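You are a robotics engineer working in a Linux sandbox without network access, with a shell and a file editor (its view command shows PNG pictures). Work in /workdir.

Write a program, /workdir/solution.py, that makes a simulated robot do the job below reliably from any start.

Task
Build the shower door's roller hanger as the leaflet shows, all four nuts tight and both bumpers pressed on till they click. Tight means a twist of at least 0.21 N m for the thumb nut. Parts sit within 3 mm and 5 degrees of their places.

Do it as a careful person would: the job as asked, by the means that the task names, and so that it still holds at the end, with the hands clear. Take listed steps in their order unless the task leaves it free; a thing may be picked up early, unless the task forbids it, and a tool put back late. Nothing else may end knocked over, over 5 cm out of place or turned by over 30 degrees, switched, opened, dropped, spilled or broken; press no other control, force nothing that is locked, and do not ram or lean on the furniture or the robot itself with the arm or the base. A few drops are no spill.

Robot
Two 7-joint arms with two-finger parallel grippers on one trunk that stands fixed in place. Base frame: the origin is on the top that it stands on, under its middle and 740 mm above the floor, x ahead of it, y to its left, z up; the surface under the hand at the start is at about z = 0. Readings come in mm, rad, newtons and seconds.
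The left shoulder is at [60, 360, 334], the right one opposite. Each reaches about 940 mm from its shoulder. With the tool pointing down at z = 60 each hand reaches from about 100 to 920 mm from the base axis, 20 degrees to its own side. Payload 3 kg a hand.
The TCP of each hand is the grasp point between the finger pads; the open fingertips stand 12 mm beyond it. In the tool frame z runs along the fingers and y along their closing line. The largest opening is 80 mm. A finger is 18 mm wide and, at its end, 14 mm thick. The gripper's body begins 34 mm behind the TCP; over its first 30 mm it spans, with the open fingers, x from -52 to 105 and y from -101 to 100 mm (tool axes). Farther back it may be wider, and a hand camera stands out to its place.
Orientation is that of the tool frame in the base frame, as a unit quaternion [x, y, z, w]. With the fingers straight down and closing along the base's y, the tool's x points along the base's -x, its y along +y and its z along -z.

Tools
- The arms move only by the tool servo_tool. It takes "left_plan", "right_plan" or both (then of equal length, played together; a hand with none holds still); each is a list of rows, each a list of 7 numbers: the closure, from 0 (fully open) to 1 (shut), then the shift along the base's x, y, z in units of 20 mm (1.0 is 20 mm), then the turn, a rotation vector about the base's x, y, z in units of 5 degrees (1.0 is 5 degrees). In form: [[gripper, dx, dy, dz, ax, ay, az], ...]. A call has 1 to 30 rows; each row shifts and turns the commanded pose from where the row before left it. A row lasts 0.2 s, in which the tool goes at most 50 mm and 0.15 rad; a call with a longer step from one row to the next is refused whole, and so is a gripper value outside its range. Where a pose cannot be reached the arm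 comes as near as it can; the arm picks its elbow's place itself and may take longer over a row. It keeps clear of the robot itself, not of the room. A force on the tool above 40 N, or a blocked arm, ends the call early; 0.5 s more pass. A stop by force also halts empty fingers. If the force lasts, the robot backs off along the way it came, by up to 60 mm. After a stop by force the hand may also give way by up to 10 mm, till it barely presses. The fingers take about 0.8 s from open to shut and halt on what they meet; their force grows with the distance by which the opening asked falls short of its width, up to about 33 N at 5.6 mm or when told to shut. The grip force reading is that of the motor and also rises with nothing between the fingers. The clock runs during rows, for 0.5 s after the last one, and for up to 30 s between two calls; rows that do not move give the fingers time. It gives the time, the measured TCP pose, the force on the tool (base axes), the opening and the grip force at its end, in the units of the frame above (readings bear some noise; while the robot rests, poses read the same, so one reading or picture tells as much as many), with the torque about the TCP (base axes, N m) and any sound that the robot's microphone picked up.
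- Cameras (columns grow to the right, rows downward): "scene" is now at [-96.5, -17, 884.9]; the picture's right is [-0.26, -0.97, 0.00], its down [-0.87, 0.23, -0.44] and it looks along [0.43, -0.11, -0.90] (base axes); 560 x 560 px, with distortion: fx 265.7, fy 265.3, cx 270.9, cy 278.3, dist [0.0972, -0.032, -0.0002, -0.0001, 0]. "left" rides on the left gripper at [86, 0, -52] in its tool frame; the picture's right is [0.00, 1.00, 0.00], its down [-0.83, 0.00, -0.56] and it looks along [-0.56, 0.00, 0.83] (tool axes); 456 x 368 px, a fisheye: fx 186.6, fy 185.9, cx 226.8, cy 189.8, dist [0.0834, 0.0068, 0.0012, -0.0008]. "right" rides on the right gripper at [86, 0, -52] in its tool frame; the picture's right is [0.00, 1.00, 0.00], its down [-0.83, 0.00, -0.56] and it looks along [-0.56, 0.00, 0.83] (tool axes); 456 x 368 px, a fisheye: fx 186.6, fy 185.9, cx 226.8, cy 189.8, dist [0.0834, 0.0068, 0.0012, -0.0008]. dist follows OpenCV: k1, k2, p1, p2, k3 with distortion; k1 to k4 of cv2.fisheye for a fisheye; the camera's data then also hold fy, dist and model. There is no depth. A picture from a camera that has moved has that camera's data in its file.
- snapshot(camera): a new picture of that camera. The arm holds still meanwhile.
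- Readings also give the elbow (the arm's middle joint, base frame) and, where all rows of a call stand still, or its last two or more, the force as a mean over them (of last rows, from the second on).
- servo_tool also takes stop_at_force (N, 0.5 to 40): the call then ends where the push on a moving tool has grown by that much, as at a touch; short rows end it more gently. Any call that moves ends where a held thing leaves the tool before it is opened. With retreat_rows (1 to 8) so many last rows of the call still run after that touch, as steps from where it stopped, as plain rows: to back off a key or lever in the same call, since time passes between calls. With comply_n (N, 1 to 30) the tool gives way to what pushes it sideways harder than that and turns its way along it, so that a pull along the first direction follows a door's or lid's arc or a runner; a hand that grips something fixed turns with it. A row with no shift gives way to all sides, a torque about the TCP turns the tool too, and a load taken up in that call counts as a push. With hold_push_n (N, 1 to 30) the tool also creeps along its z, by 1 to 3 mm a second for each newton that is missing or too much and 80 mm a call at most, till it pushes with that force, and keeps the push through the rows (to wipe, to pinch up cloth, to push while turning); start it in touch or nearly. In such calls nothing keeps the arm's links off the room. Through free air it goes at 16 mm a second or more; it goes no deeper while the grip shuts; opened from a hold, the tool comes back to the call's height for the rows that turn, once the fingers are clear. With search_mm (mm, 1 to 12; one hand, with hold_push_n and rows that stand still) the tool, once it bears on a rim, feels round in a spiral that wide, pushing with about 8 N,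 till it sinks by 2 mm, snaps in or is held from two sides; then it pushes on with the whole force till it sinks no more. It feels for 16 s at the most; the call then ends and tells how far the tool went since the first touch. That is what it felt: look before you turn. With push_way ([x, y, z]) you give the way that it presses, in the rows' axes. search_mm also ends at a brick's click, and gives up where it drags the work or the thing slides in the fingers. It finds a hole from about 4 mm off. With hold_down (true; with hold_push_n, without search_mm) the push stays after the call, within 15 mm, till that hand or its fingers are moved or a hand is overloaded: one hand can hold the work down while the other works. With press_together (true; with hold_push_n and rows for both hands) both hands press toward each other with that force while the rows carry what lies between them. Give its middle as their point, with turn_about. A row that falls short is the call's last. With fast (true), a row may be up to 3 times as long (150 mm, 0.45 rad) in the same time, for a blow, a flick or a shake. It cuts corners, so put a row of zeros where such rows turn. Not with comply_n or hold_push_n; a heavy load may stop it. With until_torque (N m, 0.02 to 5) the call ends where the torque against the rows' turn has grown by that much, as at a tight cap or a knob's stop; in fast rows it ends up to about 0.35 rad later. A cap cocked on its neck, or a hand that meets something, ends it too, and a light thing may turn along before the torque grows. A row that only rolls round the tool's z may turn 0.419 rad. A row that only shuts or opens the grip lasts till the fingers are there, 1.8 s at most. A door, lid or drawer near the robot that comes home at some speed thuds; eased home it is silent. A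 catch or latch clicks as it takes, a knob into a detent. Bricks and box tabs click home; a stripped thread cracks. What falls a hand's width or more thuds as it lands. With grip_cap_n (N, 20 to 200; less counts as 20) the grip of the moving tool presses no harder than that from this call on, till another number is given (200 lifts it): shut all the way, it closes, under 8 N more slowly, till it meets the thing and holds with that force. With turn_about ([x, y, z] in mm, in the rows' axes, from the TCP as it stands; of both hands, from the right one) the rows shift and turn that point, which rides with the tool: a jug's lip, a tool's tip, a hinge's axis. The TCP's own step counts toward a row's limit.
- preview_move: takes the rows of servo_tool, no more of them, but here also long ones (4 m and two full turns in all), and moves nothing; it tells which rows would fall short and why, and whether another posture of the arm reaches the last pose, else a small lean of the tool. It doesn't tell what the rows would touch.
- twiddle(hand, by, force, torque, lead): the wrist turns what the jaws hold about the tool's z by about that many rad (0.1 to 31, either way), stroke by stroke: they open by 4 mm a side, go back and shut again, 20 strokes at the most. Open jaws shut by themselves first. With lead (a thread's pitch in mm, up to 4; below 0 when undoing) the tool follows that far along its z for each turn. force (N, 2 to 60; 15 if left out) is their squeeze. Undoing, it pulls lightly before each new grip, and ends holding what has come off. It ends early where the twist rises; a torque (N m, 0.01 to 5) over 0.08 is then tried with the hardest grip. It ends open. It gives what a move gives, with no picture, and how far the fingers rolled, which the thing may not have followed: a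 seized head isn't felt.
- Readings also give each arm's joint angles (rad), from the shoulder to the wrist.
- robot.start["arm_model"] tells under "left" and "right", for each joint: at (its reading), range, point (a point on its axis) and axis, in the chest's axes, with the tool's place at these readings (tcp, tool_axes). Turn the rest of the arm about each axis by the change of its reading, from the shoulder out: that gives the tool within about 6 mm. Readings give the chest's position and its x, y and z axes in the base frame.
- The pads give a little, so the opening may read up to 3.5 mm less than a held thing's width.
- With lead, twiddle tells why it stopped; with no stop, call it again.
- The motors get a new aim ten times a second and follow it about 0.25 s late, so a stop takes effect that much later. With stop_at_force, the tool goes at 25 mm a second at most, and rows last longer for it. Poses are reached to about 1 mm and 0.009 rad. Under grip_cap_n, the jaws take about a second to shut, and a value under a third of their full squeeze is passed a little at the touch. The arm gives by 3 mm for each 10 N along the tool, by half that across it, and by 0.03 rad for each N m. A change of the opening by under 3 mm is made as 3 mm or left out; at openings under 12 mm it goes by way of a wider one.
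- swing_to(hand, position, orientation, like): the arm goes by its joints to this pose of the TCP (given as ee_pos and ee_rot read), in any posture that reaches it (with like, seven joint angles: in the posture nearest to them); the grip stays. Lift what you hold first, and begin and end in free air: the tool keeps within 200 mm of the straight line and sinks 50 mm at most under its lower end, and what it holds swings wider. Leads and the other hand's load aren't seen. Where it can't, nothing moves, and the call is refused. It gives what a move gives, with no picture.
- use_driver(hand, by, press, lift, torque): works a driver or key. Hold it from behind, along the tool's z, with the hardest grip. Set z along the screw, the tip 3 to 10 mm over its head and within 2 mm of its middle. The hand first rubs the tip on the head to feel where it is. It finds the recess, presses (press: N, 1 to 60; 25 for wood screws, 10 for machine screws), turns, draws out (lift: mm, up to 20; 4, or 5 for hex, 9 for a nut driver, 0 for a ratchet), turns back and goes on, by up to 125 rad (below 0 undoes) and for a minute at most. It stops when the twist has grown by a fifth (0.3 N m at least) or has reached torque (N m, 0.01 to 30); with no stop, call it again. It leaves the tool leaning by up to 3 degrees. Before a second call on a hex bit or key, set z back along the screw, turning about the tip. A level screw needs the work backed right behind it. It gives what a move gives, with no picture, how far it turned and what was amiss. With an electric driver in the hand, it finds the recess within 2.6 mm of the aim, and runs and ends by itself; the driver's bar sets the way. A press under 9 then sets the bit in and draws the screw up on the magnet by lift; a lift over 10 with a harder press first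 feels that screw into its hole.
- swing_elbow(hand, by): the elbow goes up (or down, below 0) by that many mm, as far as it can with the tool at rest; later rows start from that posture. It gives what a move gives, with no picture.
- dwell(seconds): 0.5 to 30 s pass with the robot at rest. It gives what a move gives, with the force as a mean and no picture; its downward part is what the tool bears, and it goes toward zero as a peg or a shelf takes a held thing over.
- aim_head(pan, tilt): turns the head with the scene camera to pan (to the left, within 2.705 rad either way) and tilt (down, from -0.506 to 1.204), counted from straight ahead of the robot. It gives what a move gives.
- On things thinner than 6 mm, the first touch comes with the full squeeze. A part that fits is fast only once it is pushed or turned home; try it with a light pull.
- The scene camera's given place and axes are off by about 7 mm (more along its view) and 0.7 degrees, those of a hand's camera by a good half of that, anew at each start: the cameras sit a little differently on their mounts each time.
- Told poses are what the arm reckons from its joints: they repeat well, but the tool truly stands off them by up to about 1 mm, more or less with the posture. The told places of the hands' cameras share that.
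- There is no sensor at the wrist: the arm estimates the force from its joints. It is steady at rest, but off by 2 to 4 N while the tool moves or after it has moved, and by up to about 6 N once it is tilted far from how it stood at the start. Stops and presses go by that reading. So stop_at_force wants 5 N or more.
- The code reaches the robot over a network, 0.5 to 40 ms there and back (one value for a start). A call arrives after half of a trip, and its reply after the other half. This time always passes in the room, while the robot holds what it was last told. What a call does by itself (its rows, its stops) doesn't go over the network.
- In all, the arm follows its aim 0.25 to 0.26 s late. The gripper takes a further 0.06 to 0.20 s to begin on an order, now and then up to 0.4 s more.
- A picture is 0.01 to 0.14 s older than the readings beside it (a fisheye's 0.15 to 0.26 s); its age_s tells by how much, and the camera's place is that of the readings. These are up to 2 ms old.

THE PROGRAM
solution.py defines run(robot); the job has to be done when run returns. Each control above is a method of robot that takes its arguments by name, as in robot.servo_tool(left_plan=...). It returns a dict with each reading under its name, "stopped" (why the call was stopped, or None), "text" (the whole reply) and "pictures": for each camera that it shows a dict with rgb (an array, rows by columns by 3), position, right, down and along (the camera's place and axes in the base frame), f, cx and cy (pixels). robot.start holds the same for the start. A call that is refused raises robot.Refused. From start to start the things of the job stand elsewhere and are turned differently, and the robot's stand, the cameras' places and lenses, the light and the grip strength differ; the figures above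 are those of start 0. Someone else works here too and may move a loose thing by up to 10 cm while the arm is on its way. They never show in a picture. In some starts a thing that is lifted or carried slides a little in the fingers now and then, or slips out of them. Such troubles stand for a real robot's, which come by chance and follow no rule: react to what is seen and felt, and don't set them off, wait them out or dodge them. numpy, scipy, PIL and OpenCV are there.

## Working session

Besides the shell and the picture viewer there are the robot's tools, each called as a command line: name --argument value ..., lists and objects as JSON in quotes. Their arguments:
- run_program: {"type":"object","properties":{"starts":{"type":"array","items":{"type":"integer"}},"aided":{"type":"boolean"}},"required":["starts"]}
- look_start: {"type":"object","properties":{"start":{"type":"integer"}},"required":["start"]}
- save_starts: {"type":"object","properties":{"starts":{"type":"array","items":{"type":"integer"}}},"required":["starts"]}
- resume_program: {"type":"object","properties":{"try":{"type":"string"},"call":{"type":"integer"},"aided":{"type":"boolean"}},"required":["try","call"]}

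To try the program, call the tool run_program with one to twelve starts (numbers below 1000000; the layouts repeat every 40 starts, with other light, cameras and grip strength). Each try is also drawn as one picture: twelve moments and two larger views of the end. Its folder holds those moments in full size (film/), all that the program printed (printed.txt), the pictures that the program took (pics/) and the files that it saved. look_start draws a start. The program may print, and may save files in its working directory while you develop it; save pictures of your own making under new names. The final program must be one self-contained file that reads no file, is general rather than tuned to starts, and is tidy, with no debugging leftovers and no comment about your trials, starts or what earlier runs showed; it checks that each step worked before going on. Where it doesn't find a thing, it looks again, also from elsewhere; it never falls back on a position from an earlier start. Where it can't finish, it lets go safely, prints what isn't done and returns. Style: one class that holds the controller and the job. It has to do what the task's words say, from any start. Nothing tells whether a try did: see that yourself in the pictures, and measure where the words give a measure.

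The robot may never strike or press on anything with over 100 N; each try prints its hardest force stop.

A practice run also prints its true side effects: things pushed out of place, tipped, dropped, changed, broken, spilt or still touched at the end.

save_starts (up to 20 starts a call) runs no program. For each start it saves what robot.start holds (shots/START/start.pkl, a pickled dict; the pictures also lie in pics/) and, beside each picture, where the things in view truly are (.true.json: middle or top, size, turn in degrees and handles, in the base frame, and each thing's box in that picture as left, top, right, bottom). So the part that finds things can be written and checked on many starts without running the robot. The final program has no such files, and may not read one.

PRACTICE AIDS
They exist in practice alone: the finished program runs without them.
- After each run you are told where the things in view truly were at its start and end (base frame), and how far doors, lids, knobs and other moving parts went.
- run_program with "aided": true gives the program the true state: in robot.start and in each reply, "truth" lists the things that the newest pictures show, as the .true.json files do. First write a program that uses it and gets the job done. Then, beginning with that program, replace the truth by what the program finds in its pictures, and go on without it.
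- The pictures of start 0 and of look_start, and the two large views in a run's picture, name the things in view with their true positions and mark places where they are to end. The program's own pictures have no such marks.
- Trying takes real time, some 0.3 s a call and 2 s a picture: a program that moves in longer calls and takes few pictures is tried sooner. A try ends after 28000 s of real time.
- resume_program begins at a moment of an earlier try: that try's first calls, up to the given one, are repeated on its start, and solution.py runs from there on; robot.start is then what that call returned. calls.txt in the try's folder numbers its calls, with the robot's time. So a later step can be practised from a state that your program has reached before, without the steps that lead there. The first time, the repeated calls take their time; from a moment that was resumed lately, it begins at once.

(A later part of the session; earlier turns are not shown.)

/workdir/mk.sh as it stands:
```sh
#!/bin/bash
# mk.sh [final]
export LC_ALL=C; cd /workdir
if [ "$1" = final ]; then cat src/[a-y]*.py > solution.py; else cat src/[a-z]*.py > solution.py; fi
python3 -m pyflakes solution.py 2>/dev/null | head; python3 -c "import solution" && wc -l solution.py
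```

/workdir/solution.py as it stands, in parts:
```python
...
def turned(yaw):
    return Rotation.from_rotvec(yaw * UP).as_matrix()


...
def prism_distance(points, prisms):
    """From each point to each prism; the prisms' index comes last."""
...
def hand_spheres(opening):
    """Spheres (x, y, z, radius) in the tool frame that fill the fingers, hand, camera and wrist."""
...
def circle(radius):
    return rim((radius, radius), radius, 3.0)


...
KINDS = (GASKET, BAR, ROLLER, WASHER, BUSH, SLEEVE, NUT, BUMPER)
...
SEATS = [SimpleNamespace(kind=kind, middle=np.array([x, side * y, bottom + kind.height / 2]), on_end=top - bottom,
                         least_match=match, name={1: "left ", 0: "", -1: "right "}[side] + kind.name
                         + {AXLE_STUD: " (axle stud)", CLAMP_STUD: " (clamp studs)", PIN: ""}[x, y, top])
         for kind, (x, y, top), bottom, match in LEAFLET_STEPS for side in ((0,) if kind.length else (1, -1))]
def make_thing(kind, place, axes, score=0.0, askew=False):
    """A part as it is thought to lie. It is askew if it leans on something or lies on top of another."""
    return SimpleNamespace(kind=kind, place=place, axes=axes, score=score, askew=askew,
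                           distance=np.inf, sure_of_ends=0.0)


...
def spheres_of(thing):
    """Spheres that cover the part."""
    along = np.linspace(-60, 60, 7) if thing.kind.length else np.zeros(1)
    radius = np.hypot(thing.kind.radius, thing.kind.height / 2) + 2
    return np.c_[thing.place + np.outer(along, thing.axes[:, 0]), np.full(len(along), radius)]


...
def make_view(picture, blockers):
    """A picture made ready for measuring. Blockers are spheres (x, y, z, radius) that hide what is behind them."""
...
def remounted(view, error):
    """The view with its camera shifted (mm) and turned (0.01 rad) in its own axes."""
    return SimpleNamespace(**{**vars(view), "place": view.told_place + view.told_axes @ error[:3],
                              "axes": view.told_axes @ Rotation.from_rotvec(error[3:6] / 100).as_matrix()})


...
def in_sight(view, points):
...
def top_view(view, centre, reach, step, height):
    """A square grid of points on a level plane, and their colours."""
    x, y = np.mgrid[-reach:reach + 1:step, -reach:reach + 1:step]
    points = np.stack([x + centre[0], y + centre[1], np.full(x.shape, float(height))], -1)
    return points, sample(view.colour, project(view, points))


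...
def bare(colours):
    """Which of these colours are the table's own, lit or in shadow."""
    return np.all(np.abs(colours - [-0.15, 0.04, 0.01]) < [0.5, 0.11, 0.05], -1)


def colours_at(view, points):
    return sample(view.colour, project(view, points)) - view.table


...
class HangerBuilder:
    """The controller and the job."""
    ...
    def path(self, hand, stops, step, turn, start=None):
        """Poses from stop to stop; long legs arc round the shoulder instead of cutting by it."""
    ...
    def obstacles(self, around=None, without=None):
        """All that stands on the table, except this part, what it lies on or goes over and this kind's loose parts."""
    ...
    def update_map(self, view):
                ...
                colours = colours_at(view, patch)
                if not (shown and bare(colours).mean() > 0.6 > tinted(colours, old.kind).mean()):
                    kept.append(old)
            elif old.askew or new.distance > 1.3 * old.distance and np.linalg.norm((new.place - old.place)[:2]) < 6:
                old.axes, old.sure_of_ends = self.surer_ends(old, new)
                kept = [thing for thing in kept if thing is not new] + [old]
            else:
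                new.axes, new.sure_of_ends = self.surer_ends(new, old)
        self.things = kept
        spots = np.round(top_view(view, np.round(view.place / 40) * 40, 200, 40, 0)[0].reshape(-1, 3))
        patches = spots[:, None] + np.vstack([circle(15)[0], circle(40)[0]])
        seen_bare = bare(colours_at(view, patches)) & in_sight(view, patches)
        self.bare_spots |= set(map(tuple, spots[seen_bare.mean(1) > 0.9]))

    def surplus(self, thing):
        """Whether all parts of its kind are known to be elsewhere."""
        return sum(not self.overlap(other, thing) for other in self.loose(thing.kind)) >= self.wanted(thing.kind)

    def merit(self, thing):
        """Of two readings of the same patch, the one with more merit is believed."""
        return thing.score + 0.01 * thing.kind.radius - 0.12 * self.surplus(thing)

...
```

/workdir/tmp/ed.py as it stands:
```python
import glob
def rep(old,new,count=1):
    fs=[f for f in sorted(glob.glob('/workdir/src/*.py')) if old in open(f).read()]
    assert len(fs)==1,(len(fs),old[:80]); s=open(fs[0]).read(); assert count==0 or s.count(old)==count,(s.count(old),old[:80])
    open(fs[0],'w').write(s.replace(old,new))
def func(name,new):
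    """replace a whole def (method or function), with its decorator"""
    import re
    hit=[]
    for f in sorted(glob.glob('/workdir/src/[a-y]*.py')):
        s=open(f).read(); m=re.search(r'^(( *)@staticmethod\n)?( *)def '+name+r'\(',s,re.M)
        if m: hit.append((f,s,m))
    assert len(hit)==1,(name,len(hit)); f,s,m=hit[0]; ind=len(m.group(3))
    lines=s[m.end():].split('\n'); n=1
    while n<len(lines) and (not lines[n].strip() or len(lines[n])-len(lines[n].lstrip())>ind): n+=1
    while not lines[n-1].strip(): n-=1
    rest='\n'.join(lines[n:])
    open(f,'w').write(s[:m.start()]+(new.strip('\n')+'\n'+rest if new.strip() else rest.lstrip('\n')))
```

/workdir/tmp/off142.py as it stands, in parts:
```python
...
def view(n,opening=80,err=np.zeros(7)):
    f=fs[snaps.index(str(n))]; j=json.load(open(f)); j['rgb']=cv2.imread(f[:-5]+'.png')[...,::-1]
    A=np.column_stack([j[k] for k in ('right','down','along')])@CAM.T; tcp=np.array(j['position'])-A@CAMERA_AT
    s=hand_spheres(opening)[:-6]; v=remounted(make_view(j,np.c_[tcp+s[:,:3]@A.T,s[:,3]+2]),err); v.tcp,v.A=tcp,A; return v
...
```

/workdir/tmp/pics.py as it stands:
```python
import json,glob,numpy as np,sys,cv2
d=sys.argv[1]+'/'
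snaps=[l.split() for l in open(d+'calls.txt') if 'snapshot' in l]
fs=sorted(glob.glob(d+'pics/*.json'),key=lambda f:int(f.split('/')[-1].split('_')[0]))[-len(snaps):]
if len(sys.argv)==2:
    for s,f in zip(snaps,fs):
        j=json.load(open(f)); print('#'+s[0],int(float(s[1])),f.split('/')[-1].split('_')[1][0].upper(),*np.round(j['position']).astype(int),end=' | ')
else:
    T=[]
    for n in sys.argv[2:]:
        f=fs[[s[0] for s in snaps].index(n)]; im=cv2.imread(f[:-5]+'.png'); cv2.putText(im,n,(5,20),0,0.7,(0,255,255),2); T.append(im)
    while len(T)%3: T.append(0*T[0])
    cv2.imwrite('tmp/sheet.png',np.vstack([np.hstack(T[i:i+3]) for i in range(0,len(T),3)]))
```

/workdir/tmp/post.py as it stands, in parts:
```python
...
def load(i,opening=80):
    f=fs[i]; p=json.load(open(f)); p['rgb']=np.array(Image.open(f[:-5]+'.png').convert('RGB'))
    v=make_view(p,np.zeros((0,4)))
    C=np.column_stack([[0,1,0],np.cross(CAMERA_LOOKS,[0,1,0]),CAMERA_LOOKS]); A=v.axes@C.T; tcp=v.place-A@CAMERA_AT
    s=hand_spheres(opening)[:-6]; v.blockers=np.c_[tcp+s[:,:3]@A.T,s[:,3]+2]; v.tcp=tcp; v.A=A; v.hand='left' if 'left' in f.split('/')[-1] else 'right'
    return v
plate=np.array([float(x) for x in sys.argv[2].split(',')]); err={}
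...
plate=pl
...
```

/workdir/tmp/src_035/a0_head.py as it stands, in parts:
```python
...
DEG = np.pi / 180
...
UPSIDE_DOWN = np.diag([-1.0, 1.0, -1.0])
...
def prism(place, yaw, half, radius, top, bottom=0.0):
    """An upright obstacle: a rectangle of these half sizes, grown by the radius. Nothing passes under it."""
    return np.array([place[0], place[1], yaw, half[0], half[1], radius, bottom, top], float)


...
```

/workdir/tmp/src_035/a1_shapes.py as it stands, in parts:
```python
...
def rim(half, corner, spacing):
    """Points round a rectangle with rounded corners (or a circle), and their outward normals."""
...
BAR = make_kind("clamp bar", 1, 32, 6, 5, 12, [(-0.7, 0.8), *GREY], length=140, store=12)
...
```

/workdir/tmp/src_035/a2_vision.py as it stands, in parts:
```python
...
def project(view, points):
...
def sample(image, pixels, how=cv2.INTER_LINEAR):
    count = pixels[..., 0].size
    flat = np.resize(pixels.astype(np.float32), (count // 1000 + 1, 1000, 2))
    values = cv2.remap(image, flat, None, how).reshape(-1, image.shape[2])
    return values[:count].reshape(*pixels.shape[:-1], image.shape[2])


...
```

View /workdir/tmp/sheet.png

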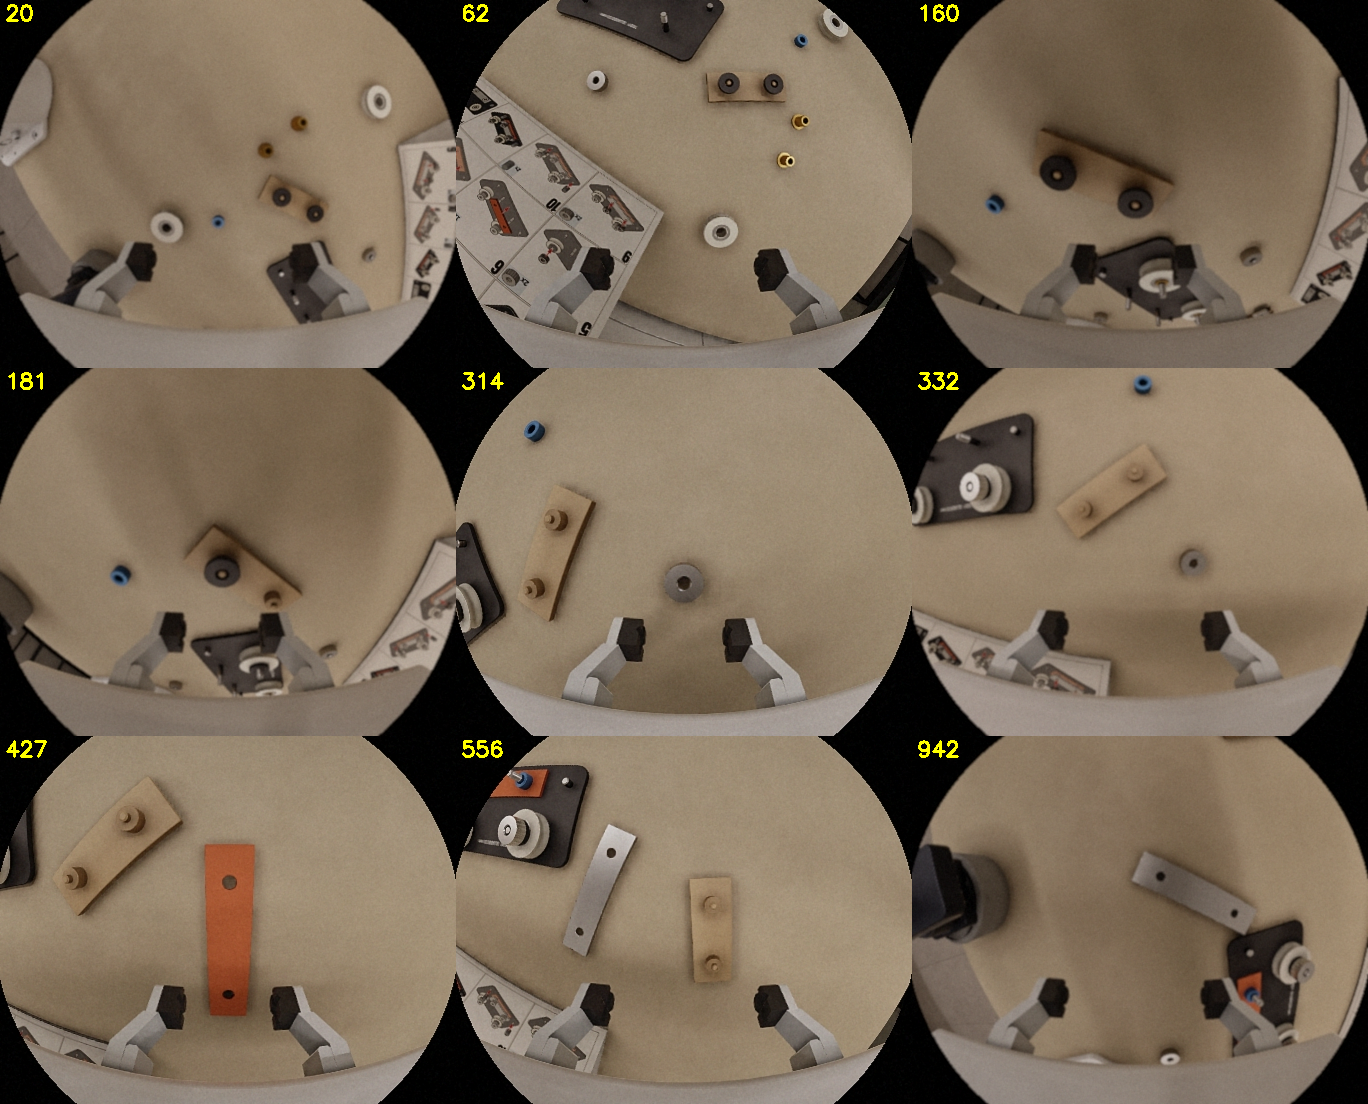

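```bash
cd /workdir && python3 tmp/pics.py runs/037_start186 781 785 795 819 831 839 845 853 873 882 910 920 && cp tmp/sheet.png tmp/s.png; python3 tmp/pics.py runs/037_start222 | tr '|' '\n' | awk '$2>600 && $2<1000' | tr '\n' '|'
```

```text
 #439 611 L 287 112 142 | #463 636 L 285 112 142 | #475 654 R 356 281 69 | #490 670 R 287 149 70 | #496 676 R 304 139 66 | #502 681 R 261 139 111 | #514 692 R 217 -36 143 | #524 703 R 217 -36 143 | #535 720 L 208 -162 121 | #546 733 L 240 99 142 | #551 739 L 453 252 61 | #557 745 L 465 272 53 | #570 765 R 356 83 110 | #584 779 R 114 -19 142 | #593 789 R 114 -18 143 | #600 795 R 5 -188 147 | #621 818 R 359 90 158 | #627 824 R 360 121 148 | #634 830 R 361 34 113 | #646 842 R 250 -6 142 | #763 982 R 129 39 142 |
```

View /workdir/tmp/s.png

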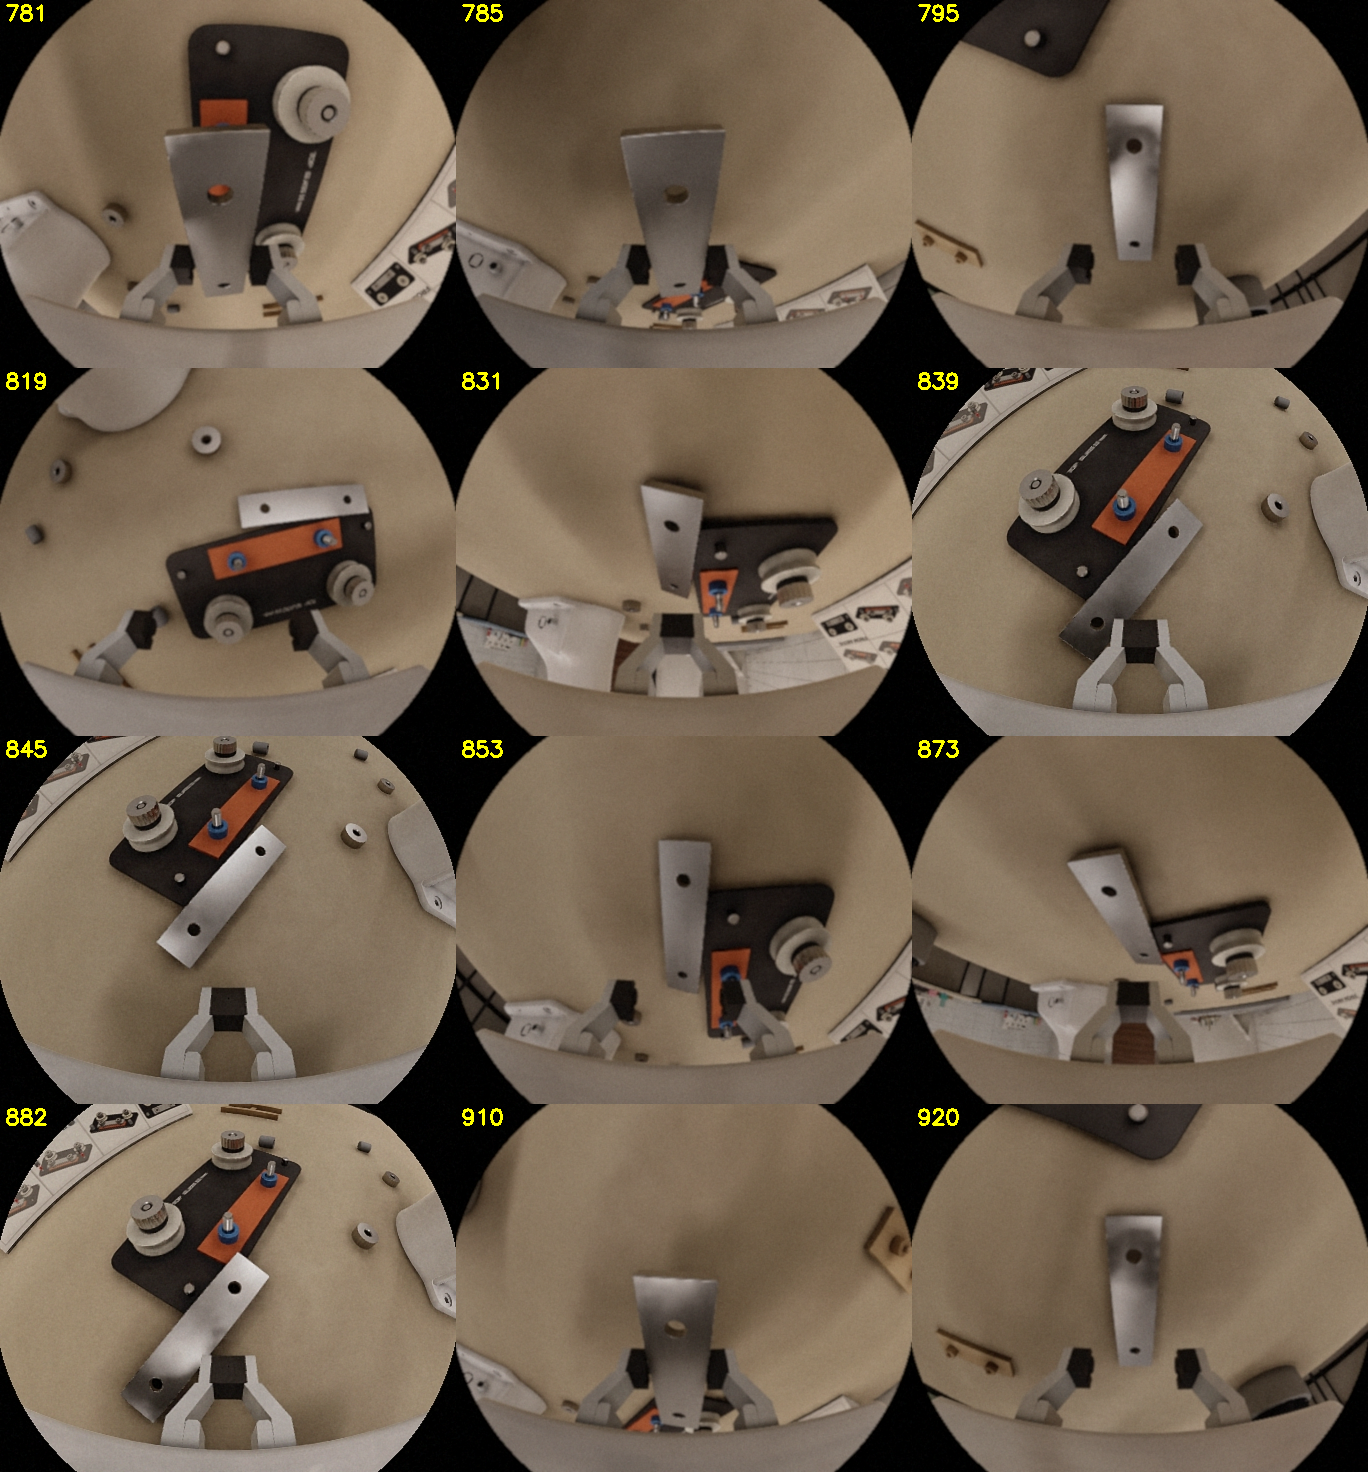

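```bash
cd /workdir && python3 tmp/pics.py runs/037_start222 535 546 551 557 570 584; grep -A12 "===== clamp bar" runs/036_start182/log.txt | cut -c1-200; grep -h -A8 "===== clamp bar" runs/0[23]*_start22/log.txt | cut -c1-160 | head -40
```

```text
702 #521 ===== clamp bar (clamp studs)
722 #534   v50 map [ 208. -160.  120.] gas0 cla1 rol0 was0 bus0 sle0 nut2 bum2 cpu 0.39
722 #534 seize left clamp bar [ 150.98 -227.24   15.  ] axis [0. 0. 1.] score 0.56 yaw/lean [-130.4    0. ] 
730 #540   width 31.5 [-0.48  0.    9.2 ] 0.2
736 #545   v51 face_seat in hand: truth-belief (tool) [2.22 0.18 3.6 ] tilt 30
746 #554 ===== left nut (clamp studs)
746 #555   preview left_ left hand would fall short: row 24, 25 (row 24: joint 1, 2 at its end (1 is at the shoulder); short by 7.0 mm and 0.017 rad; another posture of the arm reaches the last p
754 #559 swing_to left [58.9, 390.9, 659.1] None
769 #568   v53 map [   4. -188.  153.] gas0 cla0 rol0 was0 bus0 sle0 nut2 bum2 cpu 0.21
769 #568 seize right nut [   5.37 -187.02    6.  ] axis [0. 0. 1.] score 0.74 yaw/lean [45. 42.] 
774 #572   width 27.1 [-7.06 -0.    8.18] 0.43
776 #574 set_down
789 #587   v54 set_down in hand: truth-belief (tool) [ 0.44 -0.23  0.93] tilt 0
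796 #509 ===== clamp bar (clamp studs)
812 #516   v57 map [ 208. -161.  118.] gas0 cla1 rol0 was0 bus0 sle0 nut2 bum2 cpu 0.82
812 #516 seize left clamp bar [ 152.08 -227.8    15.  ] axis [0. 0. 1.] score 0.55 yaw/lean [-130.4    0. ]
819 #522   width 31.5 [0.42 0.   9.7 ]
826 #527   v58 face_seat in hand: truth-belief (tool) [ 0.76 -0.17  3.8 ] tilt 29
826 #527 hold 0.03 0.53
826 #527 MISHAP the clamp bar has tipped between the fingers
827 #528 ===== clamp bar (clamp studs)
827 #528 set_down
834 #532   v59 set_down in hand: truth-belief (tool) [ 0.82 -0.46  4.12] tilt 1
834 #532   v59 map [493. 331.  61.] gas0 cla0 rol0 was0 bus0 sle0 nut2 bum2 cpu 0.04
840 #538   v60 map [503. 351.  55.] gas0 cla1 rol0 was0 bus0 sle0 nut2 bum2 cpu 1.08
854 #545   v61 map [398. 168. 102.] gas0 cla1 rol0 was0 bus0 sle0 nut2 bum2 cpu 1.07
854 #545 seize right clamp bar [439.79 239.15   3.  ] axis [0. 0. 1.] score 0.7 yaw/lean [59.9  0. ]
860 #548   width 31.5 [-0.38  0.    9.8 ]
868 #553   v62 face_seat in hand: truth-belief (tool) [ 0.34 -0.68 -1.2 ] tilt 0
--
844 #602 ===== clamp bar (clamp studs)
862 #613   v59 map [ 209. -162.  118.] gas0 cla1 rol0 was0 bus0 sle0 nut2 bum2 cpu 0.84
862 #613 seize left clamp bar [ 152.36 -227.92   15.  ] axis [0. 0. 1.] score 0.56 yaw/lean [-130.34    0.  ]
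869 #618   width 31.5 [-0.03 -0.    8.4 ]
875 #623   v60 face_seat in hand: truth-belief (tool) [ 0.28 -0.36  0.99] tilt 32
875 #623 hold 0.01 0.58
875 #623 MISHAP the clamp bar has tipped between the fingers
876 #624 ===== clamp bar (clamp studs)
876 #624 set_down
882 #628   v61 set_down in hand: truth-belief (tool) [ 0.4  -0.14  1.33] tilt 2
882 #628   v61 map [492. 291.  60.] gas0 cla0 rol0 was0 bus0 sle0 nut2 bum2 cpu 0.04
887 #634   v62 map [502. 310.  55.] gas0 cla1 rol0 was0 bus0 sle0 nut2 bum2 cpu 1.22
892 #638   v63 map [485. 274. 108.] gas0 cla1 rol0 was0 bus0 sle0 nut2 bum2 cpu 1.12
892 #638 seize left clamp bar [440.06 198.47   3.  ] axis [0. 0. 1.] score 0.62 yaw/lean [-120.43    0.  ]
900 #644   width 31.5 [-0.15  0.   10.5 ]
906 #649   v64 face_seat in hand: truth-belief (tool) [ 0.08 -0.51 -0.3 ] tilt 0
--
1390 #1220 ===== clamp bar (clamp studs)
1392 #1222   elbow right 103.1 125.79 [85.0, -365.8, 660.0]
1393 #1223   elbow right 42.81 76.09 [59.0, -476.1, 638.9]
1393 #1224 swing_elbow right [60.0, -475.1, 640.0] None
1395 #1225   elbow right 34.95 65.98 [32.0, -514.0, 621.1]
1395 #1226 swing_elbow right [32.1, -513.0, 620.9] None
```

View /workdir/tmp/sheet.png

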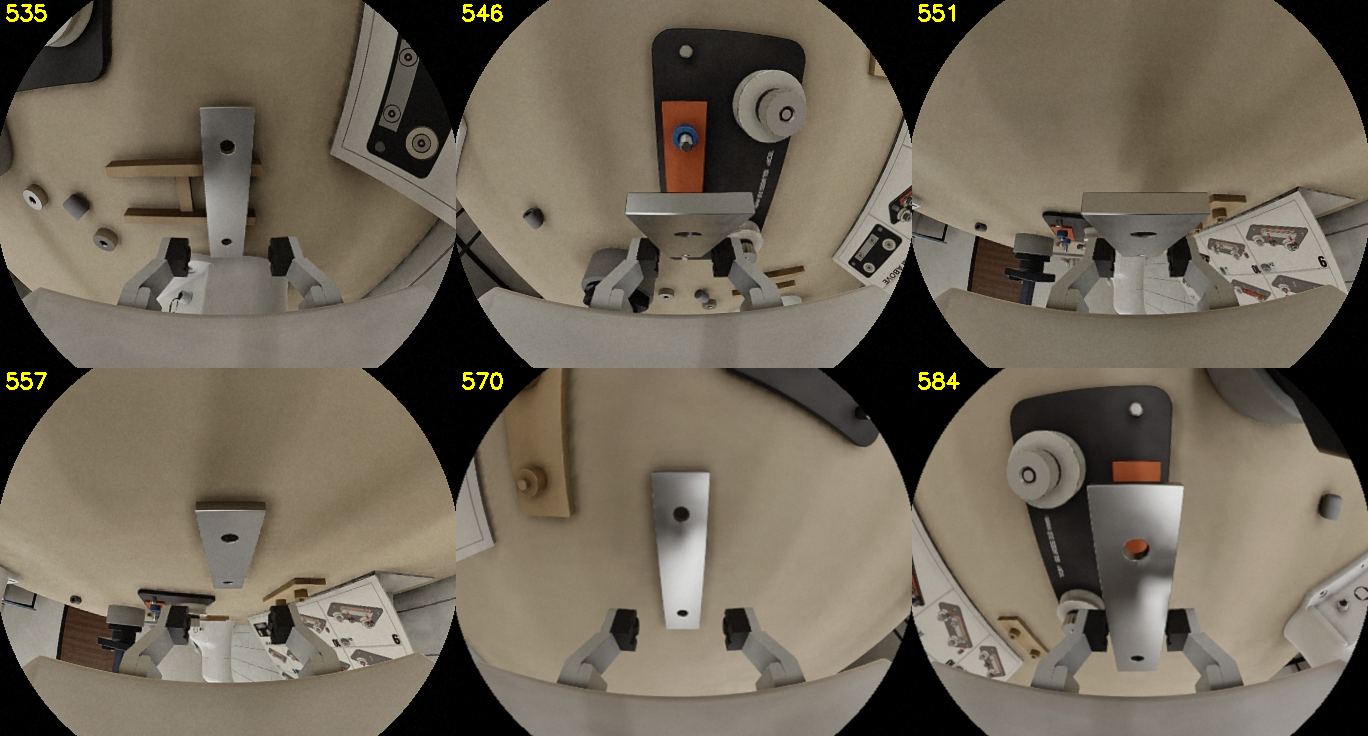

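```bash
cd /workdir && cat > tmp/standcol.py <<'E'
import sys,glob,pickle,numpy as np
sys.path.insert(0,'/workdir')
from solution import *
np.set_printoptions(suppress=True,precision=2,linewidth=200)
for d in sorted(glob.glob('runs/0[23]*_start*')):
    fs=sorted(glob.glob(d+'/v*.pkl'))
    if len(fs)<40: continue
    R=[[],[]]
    for f in fs:
        D=pickle.load(open(f,'rb'))
        if not D.get('stands') or D['done']<11 or D['table'] is None or D['held'] or len(D['stands'])<4: continue
        c,p=list(D['pictures'].items())[0]; r=D['reading']
        A=Rotation.from_quat(r[c+'_ee_rot']).as_matrix(); s=hand_spheres(r[c+'_gripper_width'])[:-6]
        v=remounted(make_view(p,np.c_[np.array(r[c+'_ee_pos'])+s[:,:3]@A.T,s[:,3]+2]),D['err']); v.table=D['table']
        st=D['stands'][0]; g=np.mgrid[-45:46:5,-14:15:7,8:9].reshape(3,-1).T@turned(st[2]).T+[st[0],st[1],0]
        if in_sight(v,g).mean()<.9 or np.linalg.norm(g[0]-v.place)>260: continue
        col=colours_at(v,g); R[0].append(np.r_[np.median(col,0),bare(col).mean()])
    if R[0]: a=np.array(R[0]); print(d,len(a),np.median(a,0),'bare max',a[:,3].max().round(2),'table',D['table'])
E
timeout 500 python3 tmp/standcol.py
```

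```text
runs/027_start3 1 [-0.29  0.21  0.09  0.08] bare max 0.08 table [5.02 0.21 0.09]
runs/027_start7 4 [-0.26  0.24  0.1   0.02] bare max 0.05 table [4.85 0.22 0.07]
runs/029_start106 8 [-0.09  0.2   0.08  0.16] bare max 0.44 table [4.86 0.28 0.11]
runs/029_start108 2 [-0.15  0.17  0.08  0.26] bare max 0.42 table [4.86 0.26 0.1 ]
runs/029_start109 1 [-0.24  0.25  0.1   0.  ] bare max 0.0 table [4.97 0.28 0.1 ]
runs/029_start120 1 [-0.09  0.21  0.08  0.03] bare max 0.03 table [4.74 0.33 0.11]
runs/029_start99 1 [-0.42  0.27  0.1   0.  ] bare max 0.0 table [5.17 0.22 0.09]
runs/036_start182 13 [-0.19  0.21  0.09  0.19] bare max 0.72 table [5.05 0.32 0.14]
```

```bash
cd /workdir && python3 - <<'E'
import sys; sys.path.insert(0,'tmp')
from ed import *
rep('''        self.things = kept
        spots = np.round(top_view(view, np.round(view.place / 40) * 40, 200, 40, 0)[0].reshape(-1, 3))
        patches = spots[:, None] + np.vstack([circle(15)[0], circle(40)[0]])
        seen_bare = bare(colours_at(view, patches)) & in_sight(view, patches)
        self.bare_spots |= set(map(tuple, spots[seen_bare.mean(1) > 0.9]))
''','''        self.things = kept
        self.update_bare_spots(view)

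    def update_bare_spots(self, view):
        """Notes where the table is bare, and where it no longer is because something unknown has come to stand there."""
        spots = np.round(top_view(view, np.round(view.place / 40) * 40, 200, 40, 0)[0].reshape(-1, 3))
        patches = spots[:, None] + np.vstack([circle(15)[0], circle(40)[0]])
        seen, clear = in_sight(view, patches), bare(colours_at(view, patches))
        steep = np.linalg.norm((patches - view.place)[..., :2], axis=-1) < 1.2 * view.place[2]
        unknown = seen & ~clear & steep & (prism_distance(patches, self.obstacles()).min(-1) > 25)
        self.bare_spots |= set(map(tuple, spots[(seen & clear).mean(1) > 0.9]))
        self.bare_spots -= set(map(tuple, spots[unknown.mean(1) > 0.15]))
''')
E
./mk.sh final; cat > tmp/spots.py <<'E'
import sys,glob,pickle,numpy as np
sys.path.insert(0,'/workdir')
from solution import *
K={k.name:k for k in KINDS}
def thing(t): return SimpleNamespace(**{**t,'kind':K[t['kind']]})
for d in sys.argv[1:]:
    fs=sorted(glob.glob(d+'/v*.pkl'))
    if len(fs)<40: continue
    b=HangerBuilder.__new__(HangerBuilder); b.bare_spots=set(); ever=set(); worst=0; hits=[]; n=0
    Ds=[pickle.load(open(f,'rb')) for f in fs]
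    for f,D,N in zip(fs,Ds,Ds[1:]):
        if D['who'] not in('look_from','pick','set_down','drag') or D['table'] is None or 'stands' not in D: continue
        c,p=list(D['pictures'].items())[0]; r=D['reading']; tcp=np.array(r[c+'_ee_pos'])
        A=Rotation.from_quat(r[c+'_ee_rot']).as_matrix(); s=hand_spheres(r[c+'_gripper_width'])[:-6]
        B=np.c_[tcp+s[:,:3]@A.T,s[:,3]+2]; C=None
        if D['held'] and D['who']=='set_down':
            h=thing(D['held']); C=make_thing(h.kind,tcp+A@h.place,A@h.axes); B=np.vstack([B,spheres_of(C)])
        v=remounted(make_view(p,B),D['err']); v.table=D['table']
        b.plate=D['plate']; b.stands=D['stands']; b.done=SEATS[:D['done']]
        b.things=[thing(t) for t in N['things']]+([thing(t) for t in D['things']] if D['who']=='pick' else [])
        b.update_bare_spots(v); ever|=b.bare_spots; gone=ever-b.bare_spots; worst=max(worst,len(gone))
        if C is not None:
            n+=1; line=set(map(tuple,np.round(spheres_of(C)[:,:3]*[1,1,0]/40)*40))
            if line&gone: hits.append(f.split('/')[-1][:4]+C.kind.name)
    print(d,'ever',len(ever),'gone at most',worst,'at end',len(gone),'set-downs',n,'refused',hits,flush=True)
E
timeout 550 python3 tmp/spots.py runs/036* runs/029* runs/027* runs/028* 2>&1 | tail -30
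```

```text
1921 solution.py
runs/036_start150 ever 369 gone at most 9 at end 6 set-downs 8 refused []
runs/036_start151 ever 341 gone at most 3 at end 3 set-downs 5 refused []
runs/036_start162 ever 385 gone at most 13 at end 10 set-downs 6 refused []
runs/036_start182 ever 335 gone at most 8 at end 5 set-downs 9 refused []
runs/029_start106 ever 426 gone at most 5 at end 5 set-downs 9 refused []
runs/029_start108 ever 374 gone at most 4 at end 2 set-downs 6 refused []
runs/029_start109 ever 381 gone at most 7 at end 7 set-downs 4 refused []
runs/029_start114 ever 365 gone at most 5 at end 0 set-downs 7 refused []
runs/029_start120 ever 358 gone at most 5 at end 5 set-downs 5 refused []
runs/029_start81 ever 343 gone at most 0 at end 0 set-downs 4 refused []
runs/029_start83 ever 296 gone at most 4 at end 3 set-downs 5 refused []
runs/029_start85 ever 373 gone at most 3 at end 1 set-downs 4 refused []
runs/029_start87 ever 393 gone at most 13 at end 12 set-downs 6 refused []
runs/029_start92 ever 405 gone at most 14 at end 4 set-downs 9 refused []
runs/029_start94 ever 351 gone at most 2 at end 1 set-downs 5 refused []
runs/029_start99 ever 369 gone at most 7 at end 6 set-downs 9 refused []
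runs/027_start20 ever 299 gone at most 0 at end 0 set-downs 3 refused []
runs/027_start3 ever 446 gone at most 21 at end 16 set-downs 16 refused []
runs/027_start34 ever 370 gone at most 10 at end 9 set-downs 12 refused []
runs/027_start7 ever 398 gone at most 17 at end 12 set-downs 17 refused []
runs/028_start1 ever 303 gone at most 3 at end 3 set-downs 16 refused []
runs/028_start16 ever 344 gone at most 2 at end 2 set-downs 16 refused []
runs/028_start27 ever 318 gone at most 19 at end 12 set-downs 15 refused []
runs/028_start9 ever 417 gone at most 9 at end 5 set-downs 12 refused []
```

```bash
cd /workdir && sed '/^for i,s in enumerate/,$d' tmp/post.py > tmp/post2.py && cat >> tmp/post2.py <<'E'
b=HangerBuilder.__new__(HangerBuilder); b.plate=plate; b.done=SEATS[:11]; b.things=[]
b.stands=[prism((369,-46),-56*DEG,(55,20),0,8)]
N=[s[0] for s in snaps]
I=[N.index(n) for n in('38','42','46')]; vs=[load(i) for i in I]
border=plate[:3]+rim((96,160),40,6)[0]@turned(plate[3]).T
table=np.median(np.vstack([sample(v.colour,project(v,border))[in_sight(v,border)] for v in vs]),0)
every={(float(x),float(y),0.) for x in range(280,560,40) for y in range(-40,200,40)}
for n in ('556','560','564','568','577'):
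    v=load(N.index(n),80 if n<'568' else 48 if n=='568' else 32)
    if n=='577': v.blockers=np.vstack([v.blockers,spheres_of(make_thing(BAR,v.tcp+v.A@[0,0,9],v.A@UPSIDE_DOWN))]); print(v.tcp, v.A[:,0])
    v=remounted(v,err['right']); v.table=table; b.bare_spots=set(every); b.update_bare_spots(v)
    print(n,sorted((int(x),int(y)) for x,y,_ in every-b.bare_spots))
E
python3 tmp/post2.py runs/037_start186 330,-250,0,0
```

```text
left [ 330.03 -250.24   -0.      0.  ] [ 2.95  0.38 -2.34 -0.17  0.09 -0.43 -0.22]
right [ 329.34 -249.81   -0.     -0.  ] [-0.17 -1.22  5.17 -0.24 -0.31 -0.64 -0.06]
556 [(360, 40), (400, 0), (400, 40), (400, 80), (440, 0), (440, 40), (440, 80), (480, 40)]
560 [(360, 0), (360, 40), (400, 0), (400, 40), (440, 40)]
564 [(400, 0), (400, 40), (440, 40)]
568 [(360, 0)]
[455.7   40.17  60.13] [-1. -0. -0.]
577 []
```

```bash
cd /workdir && python3 - <<'E'
import sys; sys.path.insert(0,'tmp')
from ed import *
rep('Notes where the table is bare, and where it no longer is because something unknown has come to stand there.','Notes where the table is bare, and where something unknown has since come to stand on it.')
E
./mk.sh final && cp solution.py tmp/final_038.py && cp -r src tmp/src_038 && diff tmp/final_035.py solution.py; awk 'length>120' solution.py | wc -l; python3 tmp/unused.py; grep -n "open(\|pickle\|truth\|debug\|TODO" solution.py | head
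```

```text
1921 solution.py
1226a1227,1230
>         self.update_bare_spots(view)
> 
>     def update_bare_spots(self, view):
>         """Notes where the table is bare, and where something unknown has since come to stand on it."""
1229,1230c1233,1237
<         seen_bare = bare(colours_at(view, patches)) & in_sight(view, patches)
<         self.bare_spots |= set(map(tuple, spots[seen_bare.mean(1) > 0.9]))
---
>         seen, clear = in_sight(view, patches), bare(colours_at(view, patches))
>         steep = np.linalg.norm((patches - view.place)[..., :2], axis=-1) < 1.2 * view.place[2]
>         unknown = seen & ~clear & steep & (prism_distance(patches, self.obstacles()).min(-1) > 25)
>         self.bare_spots |= set(map(tuple, spots[(seen & clear).mean(1) > 0.9]))
>         self.bare_spots -= set(map(tuple, spots[unknown.mean(1) > 0.15]))
0
unused def run
unused def __init__
attrs never read set()
```

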